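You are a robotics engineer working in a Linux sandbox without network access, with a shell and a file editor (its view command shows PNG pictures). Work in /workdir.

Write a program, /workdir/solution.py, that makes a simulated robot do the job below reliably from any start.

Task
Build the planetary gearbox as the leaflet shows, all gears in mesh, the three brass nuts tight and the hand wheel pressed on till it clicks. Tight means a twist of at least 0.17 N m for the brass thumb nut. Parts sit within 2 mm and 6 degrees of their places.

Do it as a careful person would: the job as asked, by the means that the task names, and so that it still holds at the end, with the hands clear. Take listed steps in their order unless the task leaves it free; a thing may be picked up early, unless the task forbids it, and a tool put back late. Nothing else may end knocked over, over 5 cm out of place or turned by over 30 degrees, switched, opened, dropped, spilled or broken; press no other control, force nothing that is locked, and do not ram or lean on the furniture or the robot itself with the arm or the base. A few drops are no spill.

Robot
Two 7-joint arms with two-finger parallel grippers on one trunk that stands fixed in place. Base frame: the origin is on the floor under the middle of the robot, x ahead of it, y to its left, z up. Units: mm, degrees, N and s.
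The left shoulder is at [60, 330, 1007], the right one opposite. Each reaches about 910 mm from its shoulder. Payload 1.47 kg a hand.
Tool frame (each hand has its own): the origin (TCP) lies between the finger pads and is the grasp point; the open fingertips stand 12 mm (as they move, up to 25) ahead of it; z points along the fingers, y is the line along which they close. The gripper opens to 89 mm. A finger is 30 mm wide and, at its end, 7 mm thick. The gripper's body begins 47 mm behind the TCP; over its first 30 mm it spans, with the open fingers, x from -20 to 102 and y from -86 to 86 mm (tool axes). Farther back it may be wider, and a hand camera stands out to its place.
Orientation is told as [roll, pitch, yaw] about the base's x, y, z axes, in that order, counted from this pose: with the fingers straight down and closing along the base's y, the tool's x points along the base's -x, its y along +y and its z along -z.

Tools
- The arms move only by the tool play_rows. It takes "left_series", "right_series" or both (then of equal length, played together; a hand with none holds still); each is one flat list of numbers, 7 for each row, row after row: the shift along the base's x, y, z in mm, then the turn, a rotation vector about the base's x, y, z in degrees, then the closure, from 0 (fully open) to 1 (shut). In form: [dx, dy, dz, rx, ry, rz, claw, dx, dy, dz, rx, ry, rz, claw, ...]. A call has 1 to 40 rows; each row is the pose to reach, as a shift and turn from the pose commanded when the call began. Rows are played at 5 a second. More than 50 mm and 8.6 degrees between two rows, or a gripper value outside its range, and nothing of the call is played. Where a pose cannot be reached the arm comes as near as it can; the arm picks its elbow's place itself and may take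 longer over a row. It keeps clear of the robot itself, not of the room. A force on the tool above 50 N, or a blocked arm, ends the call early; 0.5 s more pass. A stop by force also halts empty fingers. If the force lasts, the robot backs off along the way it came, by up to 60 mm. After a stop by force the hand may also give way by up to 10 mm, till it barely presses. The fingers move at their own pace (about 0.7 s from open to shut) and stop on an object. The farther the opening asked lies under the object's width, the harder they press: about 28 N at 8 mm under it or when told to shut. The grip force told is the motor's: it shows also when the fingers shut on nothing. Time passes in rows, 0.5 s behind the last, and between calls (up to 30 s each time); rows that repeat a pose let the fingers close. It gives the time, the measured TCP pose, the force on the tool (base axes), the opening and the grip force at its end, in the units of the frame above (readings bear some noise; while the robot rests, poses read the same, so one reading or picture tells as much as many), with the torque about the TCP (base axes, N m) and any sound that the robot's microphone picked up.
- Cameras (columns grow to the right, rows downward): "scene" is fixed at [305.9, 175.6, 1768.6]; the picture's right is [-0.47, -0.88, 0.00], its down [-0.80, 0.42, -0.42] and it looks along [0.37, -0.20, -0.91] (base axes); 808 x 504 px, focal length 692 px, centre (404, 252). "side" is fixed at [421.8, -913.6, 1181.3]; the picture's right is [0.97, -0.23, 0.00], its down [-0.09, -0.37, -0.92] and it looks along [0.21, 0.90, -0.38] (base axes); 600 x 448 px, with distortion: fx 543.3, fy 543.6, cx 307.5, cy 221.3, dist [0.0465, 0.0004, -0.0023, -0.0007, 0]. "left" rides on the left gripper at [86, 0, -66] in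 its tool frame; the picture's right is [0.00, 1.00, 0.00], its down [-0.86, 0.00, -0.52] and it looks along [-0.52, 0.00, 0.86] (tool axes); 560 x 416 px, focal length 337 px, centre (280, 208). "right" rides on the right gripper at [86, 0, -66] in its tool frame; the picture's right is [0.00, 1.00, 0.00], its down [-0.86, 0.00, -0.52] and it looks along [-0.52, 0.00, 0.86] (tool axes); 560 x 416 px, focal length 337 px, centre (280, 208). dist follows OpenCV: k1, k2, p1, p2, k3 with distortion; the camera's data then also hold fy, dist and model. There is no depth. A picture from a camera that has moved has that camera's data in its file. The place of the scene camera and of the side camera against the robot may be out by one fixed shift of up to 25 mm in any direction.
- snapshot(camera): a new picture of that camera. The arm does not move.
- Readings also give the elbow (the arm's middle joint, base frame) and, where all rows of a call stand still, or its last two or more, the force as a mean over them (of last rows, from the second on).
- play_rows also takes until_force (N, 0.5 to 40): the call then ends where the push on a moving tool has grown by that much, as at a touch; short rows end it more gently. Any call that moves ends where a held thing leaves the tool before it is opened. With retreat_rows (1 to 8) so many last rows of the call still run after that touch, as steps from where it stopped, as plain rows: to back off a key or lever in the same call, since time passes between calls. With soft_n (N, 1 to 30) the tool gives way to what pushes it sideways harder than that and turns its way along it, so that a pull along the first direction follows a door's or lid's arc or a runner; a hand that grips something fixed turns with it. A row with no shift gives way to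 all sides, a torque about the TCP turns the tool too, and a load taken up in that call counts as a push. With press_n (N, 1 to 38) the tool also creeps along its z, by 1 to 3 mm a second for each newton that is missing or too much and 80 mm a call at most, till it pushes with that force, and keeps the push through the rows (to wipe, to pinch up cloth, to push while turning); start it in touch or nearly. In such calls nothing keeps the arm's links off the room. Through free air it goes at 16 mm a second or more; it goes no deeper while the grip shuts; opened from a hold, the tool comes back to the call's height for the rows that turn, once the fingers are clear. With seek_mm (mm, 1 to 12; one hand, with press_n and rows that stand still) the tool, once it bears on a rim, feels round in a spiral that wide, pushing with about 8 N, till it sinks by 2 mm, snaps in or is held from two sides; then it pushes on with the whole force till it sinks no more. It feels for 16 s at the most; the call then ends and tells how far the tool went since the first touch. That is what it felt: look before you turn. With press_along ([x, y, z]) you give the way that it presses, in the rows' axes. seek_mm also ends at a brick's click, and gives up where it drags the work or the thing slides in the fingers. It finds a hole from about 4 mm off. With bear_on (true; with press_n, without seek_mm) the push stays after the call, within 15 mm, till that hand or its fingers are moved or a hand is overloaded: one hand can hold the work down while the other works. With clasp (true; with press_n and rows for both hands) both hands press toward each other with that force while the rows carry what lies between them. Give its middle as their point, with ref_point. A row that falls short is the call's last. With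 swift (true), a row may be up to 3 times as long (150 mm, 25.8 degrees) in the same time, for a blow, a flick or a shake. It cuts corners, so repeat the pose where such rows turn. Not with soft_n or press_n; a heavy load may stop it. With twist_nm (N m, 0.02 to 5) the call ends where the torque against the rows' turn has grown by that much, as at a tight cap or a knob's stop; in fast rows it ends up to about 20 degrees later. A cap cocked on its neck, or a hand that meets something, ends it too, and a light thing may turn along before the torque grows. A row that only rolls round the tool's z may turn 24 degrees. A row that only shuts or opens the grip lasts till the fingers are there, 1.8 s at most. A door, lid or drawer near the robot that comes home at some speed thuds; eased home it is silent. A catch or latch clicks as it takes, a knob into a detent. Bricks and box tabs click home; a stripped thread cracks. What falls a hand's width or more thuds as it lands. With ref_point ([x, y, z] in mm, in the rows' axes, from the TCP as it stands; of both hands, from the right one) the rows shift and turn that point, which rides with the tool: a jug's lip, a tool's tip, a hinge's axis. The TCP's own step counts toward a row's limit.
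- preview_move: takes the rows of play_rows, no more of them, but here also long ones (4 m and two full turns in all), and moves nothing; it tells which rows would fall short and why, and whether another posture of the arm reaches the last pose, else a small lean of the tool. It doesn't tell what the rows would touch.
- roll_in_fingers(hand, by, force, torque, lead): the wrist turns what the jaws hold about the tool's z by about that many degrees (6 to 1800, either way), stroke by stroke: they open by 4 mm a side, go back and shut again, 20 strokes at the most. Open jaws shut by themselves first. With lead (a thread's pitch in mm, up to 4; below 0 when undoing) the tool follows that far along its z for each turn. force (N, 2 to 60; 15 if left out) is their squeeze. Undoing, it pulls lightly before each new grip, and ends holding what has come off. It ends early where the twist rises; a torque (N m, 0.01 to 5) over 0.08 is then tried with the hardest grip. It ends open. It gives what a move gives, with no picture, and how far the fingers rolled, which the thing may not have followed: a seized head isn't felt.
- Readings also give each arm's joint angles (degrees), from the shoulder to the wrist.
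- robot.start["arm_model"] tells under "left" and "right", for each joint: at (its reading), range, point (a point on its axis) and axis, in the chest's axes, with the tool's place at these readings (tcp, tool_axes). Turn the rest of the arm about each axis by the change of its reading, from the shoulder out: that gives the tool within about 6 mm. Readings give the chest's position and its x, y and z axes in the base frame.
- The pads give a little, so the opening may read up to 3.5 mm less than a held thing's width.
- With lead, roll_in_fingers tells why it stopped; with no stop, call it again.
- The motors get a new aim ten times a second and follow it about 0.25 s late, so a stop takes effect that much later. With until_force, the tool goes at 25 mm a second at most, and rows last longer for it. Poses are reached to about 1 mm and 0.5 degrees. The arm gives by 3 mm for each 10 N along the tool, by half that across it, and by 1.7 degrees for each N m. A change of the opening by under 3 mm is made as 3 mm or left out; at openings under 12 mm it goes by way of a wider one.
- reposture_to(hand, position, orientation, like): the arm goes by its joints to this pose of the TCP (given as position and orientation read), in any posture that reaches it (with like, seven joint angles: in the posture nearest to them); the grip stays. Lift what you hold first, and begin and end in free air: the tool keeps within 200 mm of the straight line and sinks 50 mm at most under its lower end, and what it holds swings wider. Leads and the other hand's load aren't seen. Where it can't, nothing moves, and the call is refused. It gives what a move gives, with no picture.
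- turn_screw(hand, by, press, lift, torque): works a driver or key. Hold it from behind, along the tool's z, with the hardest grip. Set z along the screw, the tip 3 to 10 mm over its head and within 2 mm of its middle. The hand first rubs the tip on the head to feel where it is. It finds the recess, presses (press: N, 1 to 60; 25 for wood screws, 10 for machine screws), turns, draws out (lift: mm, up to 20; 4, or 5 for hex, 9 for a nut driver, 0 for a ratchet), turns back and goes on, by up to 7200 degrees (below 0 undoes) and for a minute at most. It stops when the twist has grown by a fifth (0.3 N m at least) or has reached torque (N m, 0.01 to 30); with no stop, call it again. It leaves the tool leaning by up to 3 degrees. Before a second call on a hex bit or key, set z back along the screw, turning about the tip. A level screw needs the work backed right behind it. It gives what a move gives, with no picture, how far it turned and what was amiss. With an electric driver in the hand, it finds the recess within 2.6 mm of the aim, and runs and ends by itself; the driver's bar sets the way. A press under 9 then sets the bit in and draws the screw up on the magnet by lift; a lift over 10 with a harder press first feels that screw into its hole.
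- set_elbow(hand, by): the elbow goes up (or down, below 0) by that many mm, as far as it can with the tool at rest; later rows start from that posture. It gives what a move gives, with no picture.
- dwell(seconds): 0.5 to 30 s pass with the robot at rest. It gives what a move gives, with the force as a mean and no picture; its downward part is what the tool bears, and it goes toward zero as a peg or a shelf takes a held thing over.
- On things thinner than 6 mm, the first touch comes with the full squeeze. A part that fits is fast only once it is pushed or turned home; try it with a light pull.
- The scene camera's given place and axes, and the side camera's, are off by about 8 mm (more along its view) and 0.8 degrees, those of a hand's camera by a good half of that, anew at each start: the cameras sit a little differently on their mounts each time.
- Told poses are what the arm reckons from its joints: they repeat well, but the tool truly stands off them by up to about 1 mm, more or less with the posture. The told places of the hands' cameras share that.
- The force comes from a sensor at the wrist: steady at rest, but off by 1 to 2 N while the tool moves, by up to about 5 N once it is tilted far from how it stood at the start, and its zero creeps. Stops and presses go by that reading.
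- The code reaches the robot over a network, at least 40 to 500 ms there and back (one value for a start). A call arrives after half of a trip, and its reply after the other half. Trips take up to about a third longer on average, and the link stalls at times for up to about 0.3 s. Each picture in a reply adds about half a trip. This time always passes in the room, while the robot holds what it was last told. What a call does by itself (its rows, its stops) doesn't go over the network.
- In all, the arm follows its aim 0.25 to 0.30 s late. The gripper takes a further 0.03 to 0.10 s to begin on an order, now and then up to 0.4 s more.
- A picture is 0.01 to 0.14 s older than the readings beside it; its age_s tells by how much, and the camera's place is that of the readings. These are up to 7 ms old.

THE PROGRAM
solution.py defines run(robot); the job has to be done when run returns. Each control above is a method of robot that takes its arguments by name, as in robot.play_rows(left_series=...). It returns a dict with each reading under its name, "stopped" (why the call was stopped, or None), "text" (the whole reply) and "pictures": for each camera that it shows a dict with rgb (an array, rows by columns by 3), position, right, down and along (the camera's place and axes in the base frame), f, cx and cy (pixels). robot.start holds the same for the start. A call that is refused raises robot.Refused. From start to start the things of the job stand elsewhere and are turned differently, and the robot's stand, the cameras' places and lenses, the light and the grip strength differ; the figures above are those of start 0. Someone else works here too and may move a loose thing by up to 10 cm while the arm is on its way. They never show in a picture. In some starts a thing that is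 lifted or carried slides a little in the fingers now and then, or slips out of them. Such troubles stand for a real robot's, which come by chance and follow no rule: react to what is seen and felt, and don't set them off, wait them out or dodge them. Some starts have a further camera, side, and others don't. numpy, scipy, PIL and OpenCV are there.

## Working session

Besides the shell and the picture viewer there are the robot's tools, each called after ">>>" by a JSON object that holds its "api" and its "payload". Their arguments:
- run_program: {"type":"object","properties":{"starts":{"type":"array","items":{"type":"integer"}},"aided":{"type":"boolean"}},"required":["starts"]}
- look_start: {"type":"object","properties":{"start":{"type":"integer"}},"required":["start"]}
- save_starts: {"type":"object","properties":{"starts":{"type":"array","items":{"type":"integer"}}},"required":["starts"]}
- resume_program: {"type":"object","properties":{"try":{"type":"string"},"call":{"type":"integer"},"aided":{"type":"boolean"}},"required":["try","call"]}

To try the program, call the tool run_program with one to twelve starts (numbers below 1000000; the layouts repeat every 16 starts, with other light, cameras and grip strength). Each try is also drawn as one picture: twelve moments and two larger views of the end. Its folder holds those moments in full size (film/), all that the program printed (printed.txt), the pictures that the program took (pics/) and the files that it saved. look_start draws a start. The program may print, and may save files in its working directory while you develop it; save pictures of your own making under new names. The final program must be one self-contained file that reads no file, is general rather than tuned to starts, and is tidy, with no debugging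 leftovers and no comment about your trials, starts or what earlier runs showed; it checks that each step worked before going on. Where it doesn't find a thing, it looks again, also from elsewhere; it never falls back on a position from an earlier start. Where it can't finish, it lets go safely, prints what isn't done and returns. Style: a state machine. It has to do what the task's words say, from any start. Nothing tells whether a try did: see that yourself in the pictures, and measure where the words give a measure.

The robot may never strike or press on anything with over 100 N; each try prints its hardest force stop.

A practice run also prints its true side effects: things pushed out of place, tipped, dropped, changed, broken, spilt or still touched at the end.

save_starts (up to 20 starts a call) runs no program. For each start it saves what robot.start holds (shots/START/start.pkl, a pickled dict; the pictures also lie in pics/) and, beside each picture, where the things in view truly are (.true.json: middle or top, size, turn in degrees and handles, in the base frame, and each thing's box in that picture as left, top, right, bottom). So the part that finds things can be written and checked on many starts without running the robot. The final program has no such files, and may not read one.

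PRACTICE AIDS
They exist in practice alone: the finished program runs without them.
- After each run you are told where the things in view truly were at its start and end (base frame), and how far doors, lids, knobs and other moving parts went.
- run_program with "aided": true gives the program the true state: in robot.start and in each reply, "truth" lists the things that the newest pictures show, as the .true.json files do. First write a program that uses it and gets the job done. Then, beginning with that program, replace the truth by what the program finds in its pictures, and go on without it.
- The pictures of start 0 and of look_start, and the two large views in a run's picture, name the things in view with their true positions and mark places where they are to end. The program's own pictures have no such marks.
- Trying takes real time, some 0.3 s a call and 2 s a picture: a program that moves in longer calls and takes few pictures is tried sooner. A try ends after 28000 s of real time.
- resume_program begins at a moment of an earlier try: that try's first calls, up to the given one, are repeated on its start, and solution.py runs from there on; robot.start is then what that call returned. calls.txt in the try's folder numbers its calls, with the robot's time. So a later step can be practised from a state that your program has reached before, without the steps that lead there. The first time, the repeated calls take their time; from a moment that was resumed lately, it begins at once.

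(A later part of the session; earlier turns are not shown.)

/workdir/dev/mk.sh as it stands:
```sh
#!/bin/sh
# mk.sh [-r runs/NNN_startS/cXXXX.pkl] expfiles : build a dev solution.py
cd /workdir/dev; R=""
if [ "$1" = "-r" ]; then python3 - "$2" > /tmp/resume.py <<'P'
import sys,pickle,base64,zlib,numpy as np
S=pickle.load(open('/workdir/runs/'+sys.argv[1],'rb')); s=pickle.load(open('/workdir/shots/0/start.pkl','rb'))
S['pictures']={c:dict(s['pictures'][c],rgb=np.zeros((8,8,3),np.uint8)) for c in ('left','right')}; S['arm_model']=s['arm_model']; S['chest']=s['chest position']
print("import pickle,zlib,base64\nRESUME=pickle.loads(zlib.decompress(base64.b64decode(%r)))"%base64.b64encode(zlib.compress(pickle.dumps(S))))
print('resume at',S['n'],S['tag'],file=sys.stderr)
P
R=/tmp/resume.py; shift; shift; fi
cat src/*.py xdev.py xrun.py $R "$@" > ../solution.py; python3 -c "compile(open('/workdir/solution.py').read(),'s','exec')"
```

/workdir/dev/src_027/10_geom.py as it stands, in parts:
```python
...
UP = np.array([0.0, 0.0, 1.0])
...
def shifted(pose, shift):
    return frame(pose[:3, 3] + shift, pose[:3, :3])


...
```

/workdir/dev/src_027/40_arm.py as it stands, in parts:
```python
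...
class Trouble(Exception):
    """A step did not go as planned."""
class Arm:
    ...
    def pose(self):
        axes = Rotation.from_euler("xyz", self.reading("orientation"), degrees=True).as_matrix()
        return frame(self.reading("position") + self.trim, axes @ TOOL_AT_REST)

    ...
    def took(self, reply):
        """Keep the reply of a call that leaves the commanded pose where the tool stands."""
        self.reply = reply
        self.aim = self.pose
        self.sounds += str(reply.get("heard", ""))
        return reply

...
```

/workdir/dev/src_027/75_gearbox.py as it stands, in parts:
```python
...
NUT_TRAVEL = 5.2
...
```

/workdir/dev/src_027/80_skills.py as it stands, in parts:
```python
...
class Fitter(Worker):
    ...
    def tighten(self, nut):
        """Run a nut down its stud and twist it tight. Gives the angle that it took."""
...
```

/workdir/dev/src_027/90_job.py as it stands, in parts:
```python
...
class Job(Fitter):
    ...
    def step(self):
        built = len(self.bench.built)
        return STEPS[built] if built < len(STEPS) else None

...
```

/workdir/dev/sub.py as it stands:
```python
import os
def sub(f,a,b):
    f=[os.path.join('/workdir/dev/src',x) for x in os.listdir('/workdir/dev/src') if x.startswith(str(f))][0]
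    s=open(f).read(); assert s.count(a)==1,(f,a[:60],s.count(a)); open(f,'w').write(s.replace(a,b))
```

```bash
cd /workdir/runs; for d in 027_start81 027_start85 027_start68 027_start86; do n=$(grep -n "TROUBLE .* not in the hand" $d/log.txt | cut -d: -f1); sed -n "$((n-7)),$((n+12))p" $d/log.txt | cut -c1-260; echo ======; done
```

```text
  box [27, 28] [617.83  34.45 753.99] h-0.2 t0.0 0.75
  trim right [ 0.    0.   -0.09]
  box [29, 30] [618.07  34.74 753.36] h-0.1 t0.0 0.75
  trim left [0.   0.   0.54]
CHECK 90 t260 choose large bearing
  inspect large bearing v32 [ 815.78 -182.5   753.9 ] h0.1 t0.0
CHECK 96 t277 fetch large bearing
TROUBLE fetch the large bearing is not in the hand [-14, 7]
CHECK 100 t287 recover large bearing
  box [34] [618.28  34.59 753.95] h0.0 t0.0 0.79
CHECK 110 t317 review large bearing
CHECK 110 t317 choose large bearing
  inspect large bearing v38 [ 734.92 -205.58  753.9 ] h0.3 t0.0
CHECK 114 t325 fetch large bearing
  grip large bearing right g31.6 F[0.5 0.  0. ] [-0.13  0.01 28.11] p0.0 r-0.2 h-15.1
  held0 v40 [-0.48  0.01 28.14] p0.0 r-0.2 h-15.1 0.61
CHECK 120 t341 fit_part large bearing
  held v41 [-0.49  0.03 28.08] p0.0 r-0.2 h-15.1 0.74
  box [41] [617.92  34.36 753.95] h-0.2 t0.0 0.69
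  settled [-0.01 -0.05  0.58]
======
  box [25, 26] [628.37  20.41 753.59] h-0.0 t0.0 0.58
  trim left [0.   0.   0.21]
CHECK 74 t249 choose large bearing
  inspect large bearing v28 [547.39 137.38 751.38] h5.3 t46.0
CHECK 79 t260 fetch large bearing
  grip large bearing left g31.6 F[ 0.4 -0.7 -0.2] [-2.82  0.01 27.25] p-0.1 r-0.2 h15.2
  held0 v30 [-2.79 -0.08 27.49] p-0.0 r0.1 h15.3 0.73
TROUBLE fetch the large bearing is not in the hand [-27, -4]
CHECK 85 t285 recover large bearing
  !stop t286.2 p[530.5  136.7  788.11] F[ 0.5 -0.6 -0.4] M[0.07, 0.0, 0.09] g22.0/0.0 stopped in row 1 (left hand): the held thing left the tool;  
      stopped in row 1 (left hand): the held thing left the tool; the commanded pose is now the measured one [  0.3   0.1 -75.7]
  box [31] [628.47  19.77 753.82] h-0.1 t0.0 0.82
CHECK 93 t300 review large bearing
CHECK 93 t300 choose large bearing
  inspect large bearing v35 [546.6  137.41 750.98] h7.8 t43.5
CHECK 97 t315 fetch large bearing
  grip large bearing right g31.6 F[0.  0.5 3.2] [-3.15 -0.02 26.79] p-0.1 r0.3 h0.2
  held0 v37 [-2.84 -0.02 27.24] p-0.2 r-0.4 h-0.1 0.70
CHECK 104 t344 fit_part large bearing
  held v38 [-2.86  0.22 26.29] p-0.1 r-0.4 h-0.2 0.75
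======
  box [31, 32] [ 616.84 -117.38  753.76] h0.2 t0.0 0.68
  trim right [0.   0.   0.24]
  box [33, 34] [ 616.35 -118.79  753.82] h-0.4 t0.0 0.75
  trim left [0.   0.   0.18]
CHECK 101 t291 choose large bearing
  inspect large bearing v36 [ 692.98 -403.82  754.  ] h-36.5 t0.0
CHECK 106 t308 fetch large bearing
TROUBLE fetch the large bearing is not in the hand [-2, 2]
CHECK 110 t326 recover large bearing
  box [38] [ 616.72 -117.45  753.94] h0.1 t0.0 0.83
CHECK 118 t344 review large bearing
CHECK 118 t344 choose large bearing
  inspect large bearing v42 [ 643.2  -435.77  754.  ] h0.0 t0.0
CHECK 122 t356 fetch large bearing
  grip large bearing right g31.6 F[0.3 0.1 0.3] [-0.18  0.   27.94] p-0.2 r-0.0 h15.0
  held0 v44 [-0.28 -0.33 27.96] p-0.2 r-0.0 h15.0 0.65
CHECK 128 t375 fit_part large bearing
  held v45 [-0.31 -0.38 27.54] p-0.2 r-0.0 h15.1 0.62
  box [45] [ 616.91 -117.12  754.05] h0.1 t0.0 0.66
  settled [-0.19  0.61  0.45]
======
  float v124 [ 0.8 -0.1]h1.4 [ -9.6 -19.3]c1.4/1.5 [-10.5  18.4]c-0.2/0.2
  SEATED planet v124 [ 0.8 -0.7  2. ] h0.0 t1.2 s0.74 f0.88 d0.7
  float v124 [ 0.8 -0.1]h1.3 [ -9.7 -19.2]c1.4/1.4 [-10.4  18.4]c-0.0/0.3
CHECK 375 t1022 choose planet
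  inspect planet v126 [803.71 175.71 739.6 ] h69.5 t0.0
CHECK 379 t1035 plan_move planet
CHECK 379 t1035 move_part planet
TROUBLE move_part the planet is not in the hand [26, 3]
CHECK 383 t1045 recover planet
  box [128] [ 635.46 -128.93  753.72] h0.3 t0.0 0.76
CHECK 393 t1076 review planet
  box [131] [ 635.31 -128.83  753.82] h0.4 t0.0 0.73
  float v131 [ 0.8 -0.2]h1.2 [ -9.7 -19.4]c1.4/1.4 [-10.5  18.3]c-0.3/0.2
CHECK 396 t1086 choose planet
  inspect planet v133 [805.81 174.32 739.6 ] h71.5 t0.0
CHECK 401 t1103 plan_move planet
CHECK 401 t1103 move_part planet
  grip planet left g24.1 F[0.1 0.7 0. ] [-13.15  -0.01  30.5 ] p34.9 r0.1 h129.4
  held0 v135 [-13.41   0.1   30.31] p34.9 r0.1 h130.1 0.62
  !stop t1124.0 p[615.6   49.9  784.84] F[ 0.1  1.  -0.1] M[-0.1, -0.02, -0.07] g24.1/24.3 stopped in row 10 (left hand): the force on the tool changed 
======
```

```bash
cd /workdir/runs; for d in 027_start87 027_start95 027_start85; do for n in $(grep -n "TROUBLE .* get through" $d/log.txt | cut -d: -f1); do sed -n "$((n-6)),$((n+6))p" $d/log.txt | cut -c1-260; echo ======; done; done
```

```text
CHECK 81 t229 make_room large bearing
CHECK 81 t229 shift_base large bearing
  grip base right g80.7 F[3.4 1.6 1.4] [-4.18 -0.07 44.3 ] p0.1 r0.1 h-0.1
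  held0 v30 [-5.54 -0.39 44.99] p0.3 r0.1 h-0.0 0.59
  !stop t258.4 p[624.4 -82.5 819.4] F[ 0.1 -0.4 -0.4] M[-0.08, 0.03, 0.01] g70.7/0.1 stopped in row 7 (right hand): the held thing left the tool; 
      stopped in row 7 (right hand): the held thing left the tool; the commanded pose is now the measured one [ 2.3 -5.3  8.6]
TROUBLE shift_base the right arm did not get through [-1, 15]
CHECK 94 t258 recover large bearing
  box [31] [653.97 -64.05 754.07] h12.7 t0.0 0.84
CHECK 102 t270 review large bearing
CHECK 102 t270 choose large bearing
CHECK 102 t270 make_room large bearing
CHECK 102 t270 shift_base large bearing
======
CHECK 78 t216 fetch large bearing
  grip large bearing left g30.9 F[ 0.2 -0.3  0.6] [-11.12   0.    27.31] p14.9 r-0.0 h0.2
  held0 v30 [-11.42  -0.37  27.16] p15.0 r0.1 h0.3 0.80
CHECK 86 t251 fit_part large bearing
  !short t257.8 p[573.9  -68.7  851.73] F[-0.2 -0.1 -0.3] M[0.0, 0.0, -0.02] g30.9/24.5  
       [-66.2  51.3  25.2]
TROUBLE fit_part the left arm did not get through [5, 7]
CHECK 87 t258 recover large bearing
  !stop t268.8 p[599.8   49.7  782.43] F[ 0.1 -0.2  0.6] M[0.04, 0.06, -0.03] g30.9/25.1 stopped in row 10 (left hand): the force on the tool changed 
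       [ 0.2 -0.1  3.5]
  box [31] [ 641.71 -123.03  752.88] h0.1 t0.0 0.81
CHECK 101 t294 review large bearing
CHECK 101 t294 choose large bearing
======
CHECK 491 t1272 fetch cover
  grip cover right g31.9 F[-1.   0.4  0.2] [ 0.18 -0.03 33.22] p0.1 r0.2 h89.8
  held0 v157 [ 0.22 -0.63 33.18] p0.1 r0.2 h89.7 0.53
CHECK 497 t1292 fit_part cover
  !stop t1293.6 p[ 734.3  -312.    837.82] F[-0.6 -0.1  0. ] M[0.02, -0.07, -0.02] g21.6/0.0 stopped in row 6 (right hand): the held thing left the tool; 
      stopped in row 6 (right hand): the held thing left the tool; the commanded pose is now the measured one [  92.3 -189.1  -65.9]
TROUBLE fit_part the right arm did not get through [-7, 10]
CHECK 498 t1294 recover cover
  box [158] [ 642.02 -122.65  752.79] h0.1 t0.0 0.64
CHECK 506 t1307 review cover
  box [161] [ 641.93 -122.32  753.05] h0.1 t0.0 0.63
  float v161 [0.3 0.9]h57.5
CHECK 508 t1327 choose cover
======
CHECK 611 t1643 plan_move nut
CHECK 611 t1643 move_part nut
  grip nut left g24.4 F[-0.7  0.5  1.9] [-3.35 -0.   31.16] p25.0 r0.0 h62.2
  held0 v194 [-3.62  0.03 30.46] p28.5 r0.1 h63.2 0.74
  !stop t1660.6 p[596.2   24.5  808.53] F[-0.8  0.1  1.9] M[-0.06, -0.03, -0.06] g13.2/0.0 stopped in row 6 (left hand): the held thing left the tool;  
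      stopped in row 6 (left hand): the held thing left the tool; the commanded pose is now the measured one [ 7.4 -1.1 13.6]
TROUBLE move_part the left arm did not get through [-16, -4]
CHECK 619 t1661 recover nut
  box [195] [ 641.81 -123.28  753.  ] h-0.1 t0.0 0.58
CHECK 630 t1690 review nut
CHECK 630 t1690 choose nut
  inspect nut v199 [595.71  34.86 758.04] h-11.1 t38.8
CHECK 635 t1700 fetch nut
======
CHECK 611 t2236 fetch spacer
  grip spacer left g14.8 F[-0.7 -0.1 -0.3] [ 0.4  -0.   28.71] p-0.1 r0.0 h15.0
  held0 v204 [ 0.17  0.41 28.7 ] p-0.1 r-0.0 h15.0 0.60
CHECK 617 t2261 fit_part spacer
  !stop t2263.0 p[634.3   88.7  872.41] F[-0.7 -0.8 -1.1] M[0.11, -0.07, 0.0] g5.6/0.1 stopped in row 6 (left hand): the held thing left the tool;  
      stopped in row 6 (left hand): the held thing left the tool; the commanded pose is now the measured one [  5.9  68.2 -28.6]
TROUBLE fit_part the left arm did not get through [3, -10]
CHECK 618 t2263 recover spacer
  box [205] [628.84  20.24 754.09] h-0.7 t0.0 0.74
CHECK 626 t2278 review spacer
CHECK 626 t2278 choose spacer
  inspect spacer v209 [639.36 121.1  753.8 ] h-0.1 t0.0
CHECK 630 t2290 fetch spacer
======
```

```bash
cd /workdir/runs; sed -n 14,48p 027_start95/log.txt | cut -c1-250; sed -n 84,92p 027_start95/calls.txt | cut -c1-400; cat ../dev/xdev.py
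```

```text
  box [23, 24] [ 641.66 -122.97  752.48] h0.2 t0.0 0.77
  trim right [0.   0.   0.42]
  box [25, 26] [ 642.73 -123.05  753.57] h0.2 t0.0 0.75
  trim left [ 0.    0.   -0.67]
CHECK 73 t199 choose large bearing
  inspect large bearing v28 [ 541.   -160.6   747.72] h1.7 t32.8
CHECK 78 t216 fetch large bearing
  grip large bearing left g30.9 F[ 0.2 -0.3  0.6] [-11.12   0.    27.31] p14.9 r-0.0 h0.2
  held0 v30 [-11.42  -0.37  27.16] p15.0 r0.1 h0.3 0.80
CHECK 86 t251 fit_part large bearing
  !short t257.8 p[573.9  -68.7  851.73] F[-0.2 -0.1 -0.3] M[0.0, 0.0, -0.02] g30.9/24.5  
       [-66.2  51.3  25.2]
TROUBLE fit_part the left arm did not get through [5, 7]
CHECK 87 t258 recover large bearing
  !stop t268.8 p[599.8   49.7  782.43] F[ 0.1 -0.2  0.6] M[0.04, 0.06, -0.03] g30.9/25.1 stopped in row 10 (left hand): the force on the tool changed 
       [ 0.2 -0.1  3.5]
  box [31] [ 641.71 -123.03  752.88] h0.1 t0.0 0.81
CHECK 101 t294 review large bearing
CHECK 101 t294 choose large bearing
  inspect large bearing v35 [596.04  51.97 752.9 ] h-26.8 t0.0
CHECK 106 t308 fetch large bearing
  grip large bearing right g30.9 F[-0.6  0.  -0.1] [-0.53 -0.02 27.92] p0.1 r0.3 h-60.0
  held0 v37 [-1.34 -0.48 27.93] p0.1 r0.3 h-60.0 0.70
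CHECK 114 t338 fit_part large bearing
  held v38 [-1.3  -0.35 27.87] p0.1 r0.3 h-60.0 0.64
  box [38] [ 641.53 -122.77  753.24] h0.1 t0.0 0.69
  settled [-0.47  0.57  0.51]
  held v39 [-1.3  -0.48 28.04] p0.1 r0.3 h-60.0 0.64
  box [39] [ 641.73 -122.88  753.11] h0.1 t0.0 0.70
  settled [-0.46 -0.28 -0.14]
  held v40 [-1.33 -0.37 27.55] p0.1 r0.3 h-60.0 0.63
  box [40] [ 641.39 -123.03  753.23] h0.1 t0.0 0.69
  !stop t359.7 p[ 642.9  -123.1   816.22] F[-0.3 -0.2  0.4] M[0.01, -0.03, -0.01] g30.9/23.5 stopped in row 11 (right hand): the force on the tool change 
       [0.1 0.5 1.9]
  lowered 6.4 lat [0.3 0.1] mouth [0. 0.] 0.0 F [-0.3 -0.2  0.4]
84 249.8 s play_rows
85 249.8 s snapshot
86 251.3 s play_rows
87 257.8 s play_rows
88 259.5 s play_rows
89 266.2 s play_rows
90 268.8 s play_rows
91 269.9 s play_rows
92 271.6 s play_rows
# ---- dev helpers
import pickle, traceback, time
np.set_printoptions(suppress=True, precision=2, linewidth=200)
LOG=open('log.txt','w')
def log(*a): print(*a,file=LOG,flush=True)
def ps(T): return f"{T[:3,3].round(2)} h{heading_of(T):.1f} t{tilt_of(T):.1f}"
def st(a,tag,text=False):
    r=a.reply; log(f"  {tag} t{r['clock']} p{a.pose[:3,3]} F{a.force} M{a.reading('moment')} g{a.gap}/{a.reading('gripper_force')}",(r['stopped'] or '')[:60],{k:v for k,v in r.items() if not k.startswith(('left','right','chest','stopped','text','clock','pict','truth','arm_model'))} or '')
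    if text: log('    TEXT',r['text'].split('left_position')[0][:420].replace('\n',' | '))
NPIC=[0]
def _look(a):
    p=a.robot.snapshot(camera=a.side)['pictures'][a.side]; T=a.pose; NPIC[0]+=1; p=dict(p,position=p['position']+a.trim)
    q={k:v for k,v in p.items() if k!='rgb'}; q['png']=cv2.imencode('.png',p['rgb'])[1]
    pickle.dump(dict(q,tcp=T[:3,3],R=T[:3,:3],gap=a.gap,clarity=a.clarity,mount=a.mount,side=a.side),open(f'v{NPIC[0]:03d}.pkl','wb')); v=View(p,a.mount,T,a.gap,a.clarity); v.n=NPIC[0]; return v
Arm.look=_look
```

```bash
cd /workdir/dev; cat src/50_bench.py src/55_grasp.py
```

```text
# ---------------------------------------------------------------- what lies on the bench

HOUSING_TOP = 36.4
COUNTS = {PLANET: 6, RING: 2, NUT: 3}
STALE = 1.5
EASY_REACH = 680.0
BOX_ALLOWANCE = vec(0.8, 0.8, 1, 1, 2, 2, 2.5, 2.5, 2.5, 2.5, 2.5, 2.5, 3, 8, 6)
BOX_CORNERS = np.array(list(itertools.product((0.0, 1.0), repeat=3)))


def box_corners(pose, boxes):
    return carry(pose, boxes[..., :1, :] + BOX_CORNERS * (boxes[..., 1:, :] - boxes[..., :1, :]))


def lowest_of_hand(tool, gap):
    return (box_corners(tool, gripper_boxes(round(gap)))[..., 2].min(1) - BOX_ALLOWANCE).min()


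class Thing:
    """A part, or some other thing, where it was last seen; doubt is how far off that may be."""

    def __init__(self, shape, pose, doubt=0.0):
        self.shape = shape
        self.pose = pose
        self.doubt = doubt

    @property
    def middle(self):
        return self.shape.middle(self.pose)


class Bench:
    """The board, the loose things on and around it, and the parts built on the base, in the base's frame.

    Bumps are the grasps in which a hand has met something since it last took a part.
    """

    def __init__(self, board):
        self.board = board
        self.leaflet = None
        self.table = np.array([-BOARD_HALF - 10, BOARD_HALF + (110, 10)])
        self.base = None
        self.built = []
        self.things = []
        self.bumps = []

    @property
    def level(self):
        return self.board[2, 3]

    def follow_base(self, pose):
        """Correct where the whole bench stands, now that the base's pose is better known."""
        shift = pose[:3, 3] - self.base.pose[:3, 3]
        self.board, self.leaflet = shifted(self.board, shift), shifted(self.leaflet, shift)
        self.base.pose = level_pose(pose)

    def inside(self, points):
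        """How far points lie inside the board's outline."""
        return (BOARD_HALF - abs(carry(inverse(self.board), points)[..., :2])).min(-1)

    def on_table(self, points):
        """How far points lie inside the part of the table that is looked over."""
        local = carry(inverse(self.board), points)[..., :2]
        return np.minimum(local - self.table[0], self.table[1] - local).min(-1)

    def may_fall(self, thing):
        """Whether a part leans or stands on its rim with its foot close to the table's edge."""
        points = carry(thing.pose, thing.shape.skin)
        return 20 < tilt_of(thing.pose) < 160 and self.on_table(points[points[:, 2].argmin()]) < 12

    def floor(self, points):
        return np.where(self.inside(points) > 0, self.level, self.level - BOARD_THICKNESS)

    def sunk(self, shape, pose):
        """How deep a part in this pose would reach into the board or the table."""
        points = carry(pose, shape.skin)
        depth = self.level - points[:, 2]
        return np.maximum(depth - BOARD_THICKNESS, np.minimum(depth, self.inside(points))).max()

    def levels(self, middles, radius):
        """The heights on which a part's lowest point may rest, each with the middles for which it can."""
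        inside = self.inside(middles)
        levels = [(self.level, inside > -3), (self.level - BOARD_THICKNESS, inside < 0.6 * radius)]
        if self.base:
            over = abs(carry(inverse(self.base.pose), middles)[:, :2]).max(1) < 65
            levels += [(z, over) for z in np.arange(self.level + 10, self.top + 5, 6.5)]
        return [(level, where) for level, where in levels if where.any()]

    def gearbox(self):
        return [self.base] + [Thing(part.shape, self.base.pose @ part.pose) for part in self.built]

    def fitted(self, shape):
        return [part for part in self.built if part.shape is shape]

    @property
    def top(self):
        """The height of the gearbox's top, not counting the studs and the shaft."""
        heights = [part.pose[2, 3] + part.shape.height for part in self.built if part.shape is not SUN]
        return self.level + max(heights + [HOUSING_TOP])

    def loose(self, shape):
        return [thing for thing in self.things if thing.shape is shape]

    def lacks(self, shape):
        return len(self.loose(shape)) + len(self.fitted(shape)) < COUNTS.get(shape, 1)

    def add(self, shape, pose):
        """Note a part; if that makes one too many of its kind, the one noted longest ago has been moved."""
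        same = self.loose(shape)
        if same and not self.lacks(shape):
            same[0].doubt = STALE
        self.things.append(Thing(shape, pose))
        return self.things[-1]

    def overlaps(self, shape, pose):
        """Whether a part in this pose would take the place of something known."""
        return any(norm(thing.middle - shape.middle(pose)) < 0.5 * min(thing.shape.radius, shape.radius)
                   for thing in self.around() if thing.shape in GRIPS)

    def around(self, without=None):
        return [thing for thing in self.gearbox() + self.things if thing is not without]

    def blockers(self, place, without=None):
        """What may hide something at a place, as (shape, pose)."""
        return [(thing.shape, thing.pose) for thing in self.around(without)
                if thing.doubt < 1 and norm((thing.middle - place)[:2]) < 70 + thing.shape.radius]

    def cloud(self, place, reach, without=None):
        """Points on everything near a place, each with its doubt as a fourth column."""
        clouds = []
        for thing in [Thing(BOARD, self.board, 0.5), Thing(LEAFLET, self.leaflet, 4.0)] + self.around(without):
            points = carry(thing.pose, thing.shape.skin)
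            clouds.append(np.c_[points, np.full(len(points), thing.doubt)])
        cloud = np.vstack(clouds)
        return cloud[norm(cloud[:, :2] - place[:2], axis=1) < reach]

    def clearance(self, tool, gap, cloud, load=None):
        """How much more room than it needs the hand has, with a box for its load if it has one."""
        boxes, allowance = gripper_boxes(round(gap)), BOX_ALLOWANCE
        if load is not None:
            boxes, allowance = np.vstack([boxes, load[None]]), np.r_[allowance, 1.0]
        corners = box_corners(tool, boxes)
        room = ((corners[..., 2] - self.floor(corners)).min(1) - allowance).min()
        cloud = cloud[cloud[:, 2] > corners[..., 2].min() - 25]
        if room > -1 and len(cloud):
            points = carry(inverse(tool), cloud[:, :3]).astype(np.float32)
            for (low, high), needed in zip(boxes.astype(np.float32), allowance):
                outside = np.maximum(np.maximum(low - points, points - high), 0)
                room = min(room, (np.sqrt((outside * outside).sum(1)) - cloud[:, 3]).min() - needed)
        return room

    def route(self, arm, goal, gap, load=None, without=None):
        """Poses that lift the hand, take it across no higher than it has to be, and lower it on the goal."""
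        margin, least = (15, 55) if load is None else (9, 18)
        line = [arm.aim] + arm.path(arm.aim, goal, 22.0)
        cloud = self.cloud((arm.aim[:3, 3] + goal[:3, 3]) / 2, norm((goal - arm.aim)[:2, 3]) / 2 + 170, without)
        depth = gripper_boxes(round(gap))[0] if load is None else load
        lifts = []
        for pose in line:
            near = cloud[norm(cloud[:, :2] - pose[:2, 3], axis=1) < 150]
            bottom = box_corners(pose, depth)[:, 2].min()
            lift = max(0, self.level + least - bottom)
            while lift < 200 and self.clearance(arm.within_reach(shifted(pose, UP * lift)), gap, near, load) < margin:
                lift += 10
            lifts.append(lift)
        spacing = abs(np.arange(len(line))[:, None] - np.arange(len(line)))
        lifts = (np.array(lifts) - 12 * np.maximum(spacing - 2, 0)).max(1)
        raised = [arm.within_reach(shifted(pose, UP * lift)) for pose, lift in zip(line, lifts)]
        eased = [shifted(goal, UP * height) for height in (14, 6, 2) if height < lifts[-1]]
        corners = [arm.aim] + raised + raised[-1:] + eased + [goal]
        return [pose for a, b in zip(corners, corners[1:]) for pose in arm.path(a, b, 30.0, 8.3)]

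    def viewpoints(self, arm, target, distance):
        """Poses, one for each side it can be seen from, in which the open hand looks at a target."""
        cloud, poses = self.cloud(target, 220), []
        for side in range(-135, 136, 45):
            for farther, lean in sorted(itertools.product((0, 25, 50, 80), range(0, 41, 5)), key=sum):
                pose = arm.viewpoint(target, distance + farther, arm.azimuth(target) + side, arm.lean(target, lean))
                if arm.reaches(pose) and self.clearance(pose, WIDEST, cloud) > 12:
                    poses.append(pose)
                    break
        return poses

    def free_spots(self, arm, part, keep_off, takers):
        """Places where an arm can set a part down within easy reach of one of the takers, the best first."""
        grid = np.array([(x, y, 0.0) for x in np.arange(35 - BOARD_HALF[0], BOARD_HALF[0], 12)
                         for y in np.arange(-BOARD_HALF[1] - 130, BOARD_HALF[1] + 131, 12)])
        spots = carry(self.board, grid)
        spots[:, 2] = self.floor(spots)
        spots = spots[np.any([norm((spots - taker.shoulder)[:, :2], axis=1) < EASY_REACH for taker in takers], 0)]
        stretch = np.maximum(norm((spots - arm.shoulder)[:, :2], axis=1) - EASY_REACH, 0)
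        inside = self.inside(spots)
        room = np.minimum(np.where(inside > 0, inside + 8, -inside), self.on_table(spots) - 15)
        for thing in self.around(part) + list(keep_off):
            away = norm((spots - thing.pose[:3, 3])[:, :2], axis=1) - thing.shape.radius - thing.doubt
            room = np.minimum(room, away - (12 if thing.shape is BASE else 0))
        room -= part.shape.radius
        merit = (np.minimum(room, 35) - 0.03 * norm(spots - part.middle, axis=1) - 0.4 * stretch
                 - 8 * (spots[:, 2] < self.level - 1))
        chosen = []
        for k in np.argsort(-merit):
            if room[k] > 4 and stretch[k] < 110 and len(chosen) < 3 and all(norm(spots[k] - s) > 40 for s in chosen):
                chosen.append(spots[k])
        return chosen
# ---------------------------------------------------------------- how the parts are held


class Grip:
    """The round band by which a part is taken, and how it is best held for fitting.

    tips is the fingertips' height on the part, topples the tilt from which it still falls upright,
    and rests are further tilts in which it stays when it is let go.
    """

    def __init__(self, width, band, tips, every=15, first=0, topples=0, rests=()):
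        self.width = width
        self.band = band
        self.middle = sum(band) / 2
        self.depth = self.middle - tips
        self.angles = np.arange(first, 360, every)
        self.topples = topples
        self.rests = rests

    @property
    def opening(self):
        return min(WIDEST, self.width + 9)

    def tool(self, angle, pitch, across, depth):
        """The tool's pose in the part's frame, the band's middle lying across and deep in the pads."""
        axes = turn(UP * angle) @ turn((0, -pitch, 0)) @ HANGING
        return frame(UP * self.middle - axes @ vec(across, 0, fingertip(self.width) - depth), axes)

    def is_firm(self, pitch, across, depth):
        """Whether enough of the band lies on the pads."""
        along = np.linspace(*self.band, 25) - self.middle
        x, z = across + along * np.sin(np.radians(pitch)), depth + along * np.cos(np.radians(pitch))
        length = self.band[1] - self.band[0]
        return np.mean((abs(x) < 13.5) & (z > 0) & (z < 30)) * length >= min(0.8 * length, 4.2)


GRIPS = {
    BASE: Grip(80.8, (27, 36), tips=29.5, every=60),
    LARGE_BEARING: Grip(31.7, (0, 8), tips=3.0, topples=45),
    SMALL_BEARING: Grip(21.6, (0, 7), tips=2.3, topples=45),
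    OUTPUT_CARRIER: Grip(58.1, (19.4, 24.2), tips=18.0, every=10),
    MIDDLE_CARRIER: Grip(58.1, (12.3, 17.1), tips=11.0, every=10),
    PLANET: Grip(24.2, (0, 11), tips=2.3, every=30, first=15, topples=40),
    SUN: Grip(7.8, (14, 48), tips=24.0, topples=20),
    RING: Grip(80.8, (0, 18), tips=5.0, every=60, topples=20),
    COVER: Grip(31.6, (6, 15), tips=7.3, topples=20),
    NUT: Grip(23.6, (4.9, 14.2), tips=5.5, topples=10, rests=(40, 50, 90, 100)),
    SPACER: Grip(14.8, (0, 10), tips=2.3, topples=30),
    WHEEL: Grip(46.0, (10.2, 19.5), tips=9.0, every=30, first=15, topples=10, rests=(90,)),
}
ACROSS = (0, 3, -3, 5, -5, 8, -8, 10.5, -10.5)
BY_THE_CORNER = (12, -12, 12.7, -12.7)
APPROACH = 35.0


class Plan:
    """How an arm is to take a thing, and where to: onto a seat on the base, or to a rest on the bench."""

    def __init__(self, cost, arm, thing, tool, seat=None, rest=None):
        self.cost = cost
        self.arm = arm
        self.thing = thing
        self.tool = tool
        self.seat = seat
        self.rest = rest


def cheapest(plans):
    return min((plan for plan in plans if plan), key=lambda plan: plan.cost, default=None)


def backed_off(tool, distance):
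    return shifted(tool, -distance * tool[:3, 2])


def apart(tool, other):
    """About how far the fingertips of two hands are from each other."""
    miss = inverse(other) @ tool
    return norm(miss[:3, 3]) + norm(rotvec_of(miss[:3, :3])) / 4


def swivel_of(arm, tool, wanted=0.0):
    """How far the hand's camera is turned from a wanted way, counted from straight ahead of the shoulder."""
    return abs(wrap(bearing_of(tool[:3, 0]) - arm.azimuth(tool[:3, 3])) - wanted)


def grasp_options(arm, thing, pitches, offsets):
    """The grasps within the arm's reach, as (cost, angle, pitch, across, depth), the cheapest first."""
    grip, options = GRIPS[thing.shape], []
    for angle, pitch in itertools.product(grip.angles, pitches):
        tool = thing.pose @ grip.tool(angle, pitch, 0, grip.depth)
        slant, roll = 180 - tilt_of(tool), abs(90 - angle_between(tool[:3, 1], UP))
        if slant < 62 and arm.reaches(tool) and arm.reaches(shifted(backed_off(tool, APPROACH), UP * 15), 6):
            cost = (0.03 * abs(pitch) + 0.02 * slant + 0.04 * roll + 0.003 * swivel_of(arm, tool)
                    + 8 / arm.spare_reach(tool))
            options += [(cost + 0.06 * abs(across) + 0.4 * (across in BY_THE_CORNER) + 0.25 * abs(deeper),
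                         angle, pitch, across, grip.depth + deeper) for across, deeper in itertools.product(*offsets)
                        if grip.is_firm(pitch, across, grip.depth + deeper)]
    return sorted(options)


def best_grasp(bench, arm, thing, pitches, offsets, goal_for, least=0.0):
    """The best plan to take a thing, at one of the pitches and of the offsets across and into the pads.

    goal_for(held) gives the cost and the goal of a hold, if it has one. The hand needs the least room given, and
    wants the more, the more often it has bumped.
    """
    grip, shape, wanted = GRIPS[thing.shape], thing.shape, 4.0 + 2 * len(bench.bumps)
    own = carry(thing.pose, shape.skin[norm(shape.skin[:, :2], axis=1) > grip.width / 2 + 1])
    cloud = np.vstack([bench.cloud(thing.middle, 170, thing), np.c_[own, np.zeros(len(own))]])
    best, goals = None, {}
    for cost, angle, *hold in grasp_options(arm, thing, pitches, offsets):
        kind = (angle % (shape.period or 1), *hold)
        if best and cost > best.cost:
            break
        if kind in goals and goals[kind] is None:
            continue
        tool, room = thing.pose @ grip.tool(angle, *hold), wanted
        for back, gap in ((0, grip.width), (0, grip.opening), (15, grip.opening), (APPROACH, grip.opening)):
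            room = min(room, bench.clearance(backed_off(tool, back), gap, cloud)) if room > least else room
        if room > least and kind not in goals:
            goals[kind] = goal_for(inverse(grip.tool(angle, *hold)))
        if room > least and goals[kind]:
            cost += 0.3 * (wanted - room) + 2 * max(-room, 0) + 3 * sum(apart(tool, bump) < 3 for bump in bench.bumps)
            best = cheapest([best, Plan(cost + goals[kind][0], arm, thing, tool, **goals[kind][1])])
    return best


def best_seat(bench, arm, step, seats, cloud, held):
    """Of the seats that are all the same to the gearbox, the easiest for the hand."""
    grip, best = GRIPS[step.shape], None
    tools = [(bench.base.pose @ seat @ inverse(held), seat) for seat in seats]
    for tool, seat in sorted(tools, key=lambda item: swivel_of(arm, item[0], step.swivel)):
        cost = 0.004 * swivel_of(arm, tool, step.swivel) + 15 / max(arm.spare_reach(tool), 1)
        above = shifted(tool, UP * (step.entry - step.height + 25))
        if (best and cost > best[0]) or not (arm.reaches(tool, 15) and arm.reaches(above)):
            continue
        room = min(bench.clearance(shifted(tool, UP * (step.short + up)), gap, cloud)
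                   for up, gap in ((0.5, grip.width), (0.5, grip.opening), (12, grip.opening)))
        if room > 0 and (best is None or cost + 0.3 * max(0, 3 - room) < best[0]):
            best = (cost + 0.3 * max(0, 3 - room), {"seat": seat})
    return best


def best_rest(bench, arm, shape, tilts, spots, held):
    """How to set a held part down on one of the spots, given with their clouds, at the least of the tilts."""
    grip, holds = GRIPS[shape], [held, shape.reversed(held)] if shape.reversible else [held]
    for tilt, drop, held in itertools.product(tilts, (0, 1.5, 3) if grip.topples else (0,), holds):
        upright = turn(-swing_to(tool_axes(0) @ held[:3, 2])) @ tool_axes(0)
        low = frame(axes=upright @ turn((0, -np.sign(held[0, 2]) * tilt, 0)))
        low = shifted(low, UP * (drop - shape.lowest(low @ held)) - shape.middle(low @ held) * FLAT)
        if min(lowest_of_hand(low, gap) for gap in (grip.width, grip.opening)) < 0:
            continue
        for (rank, (spot, cloud)), side in itertools.product(enumerate(spots), (0, 45, -45, 90, -90, 130, -130)):
            tool = shifted(spin(arm.azimuth(spot) + side) @ low, spot)
            if (arm.reaches(tool, 20) and arm.reaches(shifted(backed_off(tool, APPROACH), UP * 20))
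                    and all(bench.clearance(tool, gap, cloud) > 0 for gap in (grip.width, grip.opening))):
                return 0.3 * rank + 0.06 * tilt + 0.4 * drop, {"rest": tool}
    return None


def plan_fitting(bench, arms, thing, step):
    """A plan that takes a part straight to its seat, held nearly square to the hand."""
    seats, cloud = seats_for(bench, step), bench.cloud(bench.base.middle, 220, thing)
    pitches = (0,) if step.shape is NUT else range(-15, 16, 5)
    return cheapest(best_grasp(bench, arm, thing, pitches, (ACROSS, (0, -1.5)),
                               functools.partial(best_seat, bench, arm, step, seats, cloud)) for arm in arms)


def spots_for(bench, arm, thing, keep_off=(), takers=()):
    return [(spot, bench.cloud(spot, 170, thing)) for spot in bench.free_spots(arm, thing, keep_off, takers or [arm])]


def plan_moving(bench, arms, thing, keep_off=(), takers=()):
    """A plan that sets a part down in a free place within easy reach, upright or at least nearer to it."""
    grip, plans = GRIPS[thing.shape], []
    tilts = [*range(0, grip.topples + 1, 5), *(tilt for tilt in grip.rests if tilt < tilt_of(thing.pose) - 30)]
    offsets = (ACROSS + BY_THE_CORNER, (0, -0.8, -1.5, -3, 2) if tilt_of(thing.pose) < 150 else (-1.5, -3, -4.2))
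    for arm in arms:
        spots = spots_for(bench, arm, thing, keep_off, [] if arm in takers else takers)
        plans.append(best_grasp(bench, arm, thing, range(-175, 180, 5), offsets,
                                functools.partial(best_rest, bench, arm, thing.shape, tilts, spots), least=-0.7))
    return cheapest(plans)


def plan_shifting_base(bench, arms, place):
    """A plan that takes the base, upright, to a new place."""
    def goal_for(arm, held):
        tool = place @ inverse(held)
        return (0, {"rest": tool}) if arm.reaches(shifted(tool, UP * 40)) else None

    return cheapest(best_grasp(bench, arm, bench.base, range(-20, 21, 5), (ACROSS, (0,)),
                               functools.partial(goal_for, arm)) for arm in arms)
```

View /workdir/runs/027_start95/film.png

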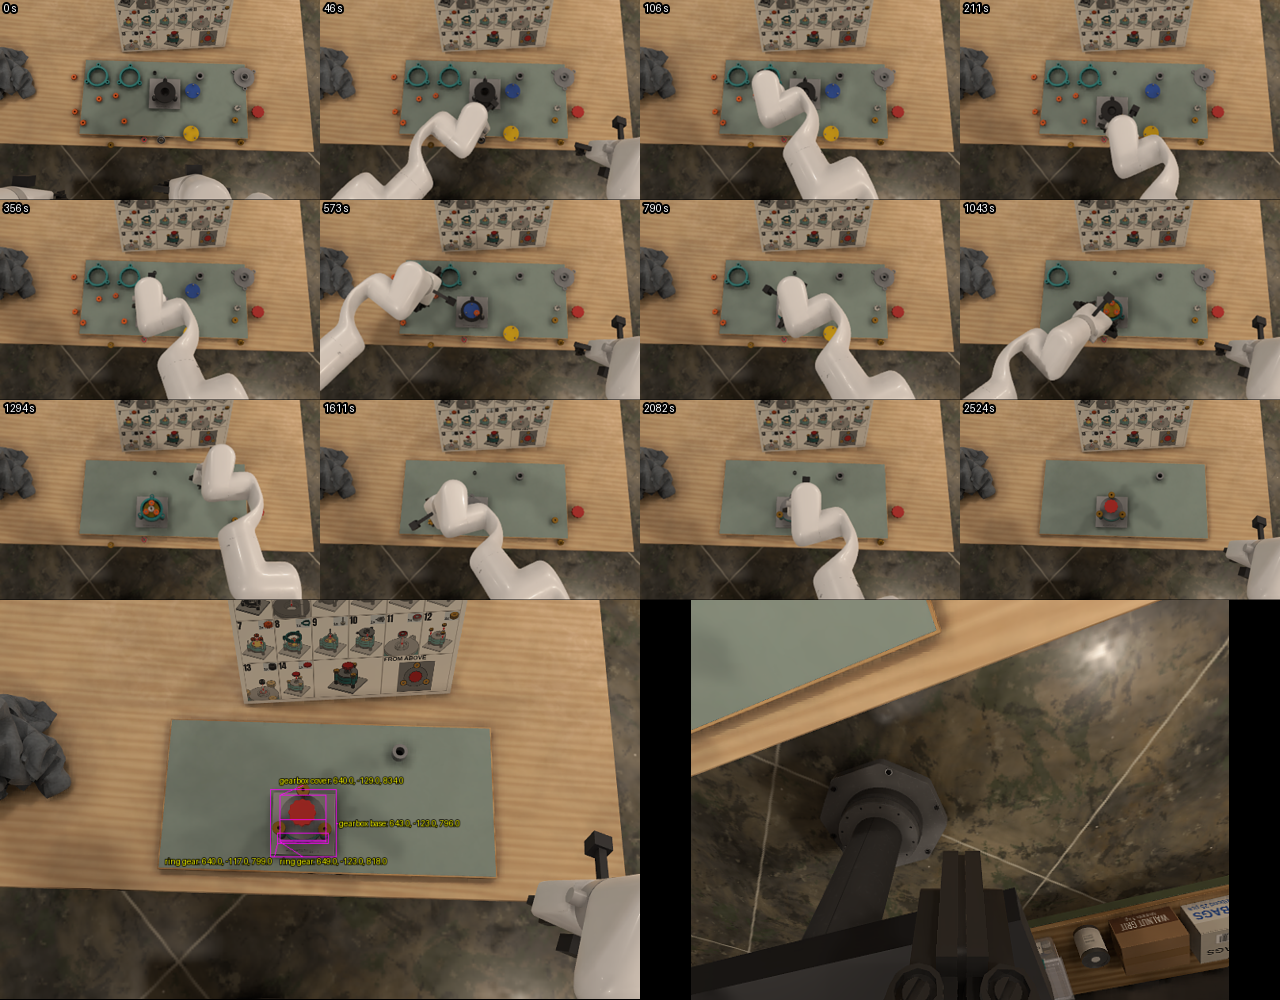

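```bash
cd /workdir/dev; cat > /tmp/e.py <<'E'
from sub import sub
sub(80,'''        """Run a nut down its stud and twist it tight. Gives the angle that it took."""''','''        """Run a nut down its stud and twist it tight. Gives the angle that it took, and whether it came tight."""''')
sub(80,'''        if "torque asked" not in (reply["stopped"] or ""):
            raise Trouble("the nut has not come tight")
        return rolled
''','''        return rolled, "torque asked" in (reply["stopped"] or "")
''')
sub(90,'''        start, home = (shifted(nut.pose, UP * (step.height - run - nut.pose[2, 3])) for run in (0, NUT_TRAVEL))
        rolled, nut.pose = self.tighten(nut), home
''','''        start, midway, home = [shifted(nut.pose, UP * (step.height - share * NUT_TRAVEL - nut.pose[2, 3]))
                               for share in (0, 0.5, 1)]
        rolled, tight = self.tighten(nut)
        nut.pose = home if tight else midway
        if not tight:
            raise Trouble("the nut has not come tight")
''')
E
PYTHONPATH=. python3 /tmp/e.py; awk 'length>120' src/*.py; ./mk.sh; rm -rf src_028; cp -r src src_028; df -h /workdir | tail -1; du -sh ../runs
```

```text
/dev/vda        252G  9.2G   72G  12% /
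7.7G	../runs
```

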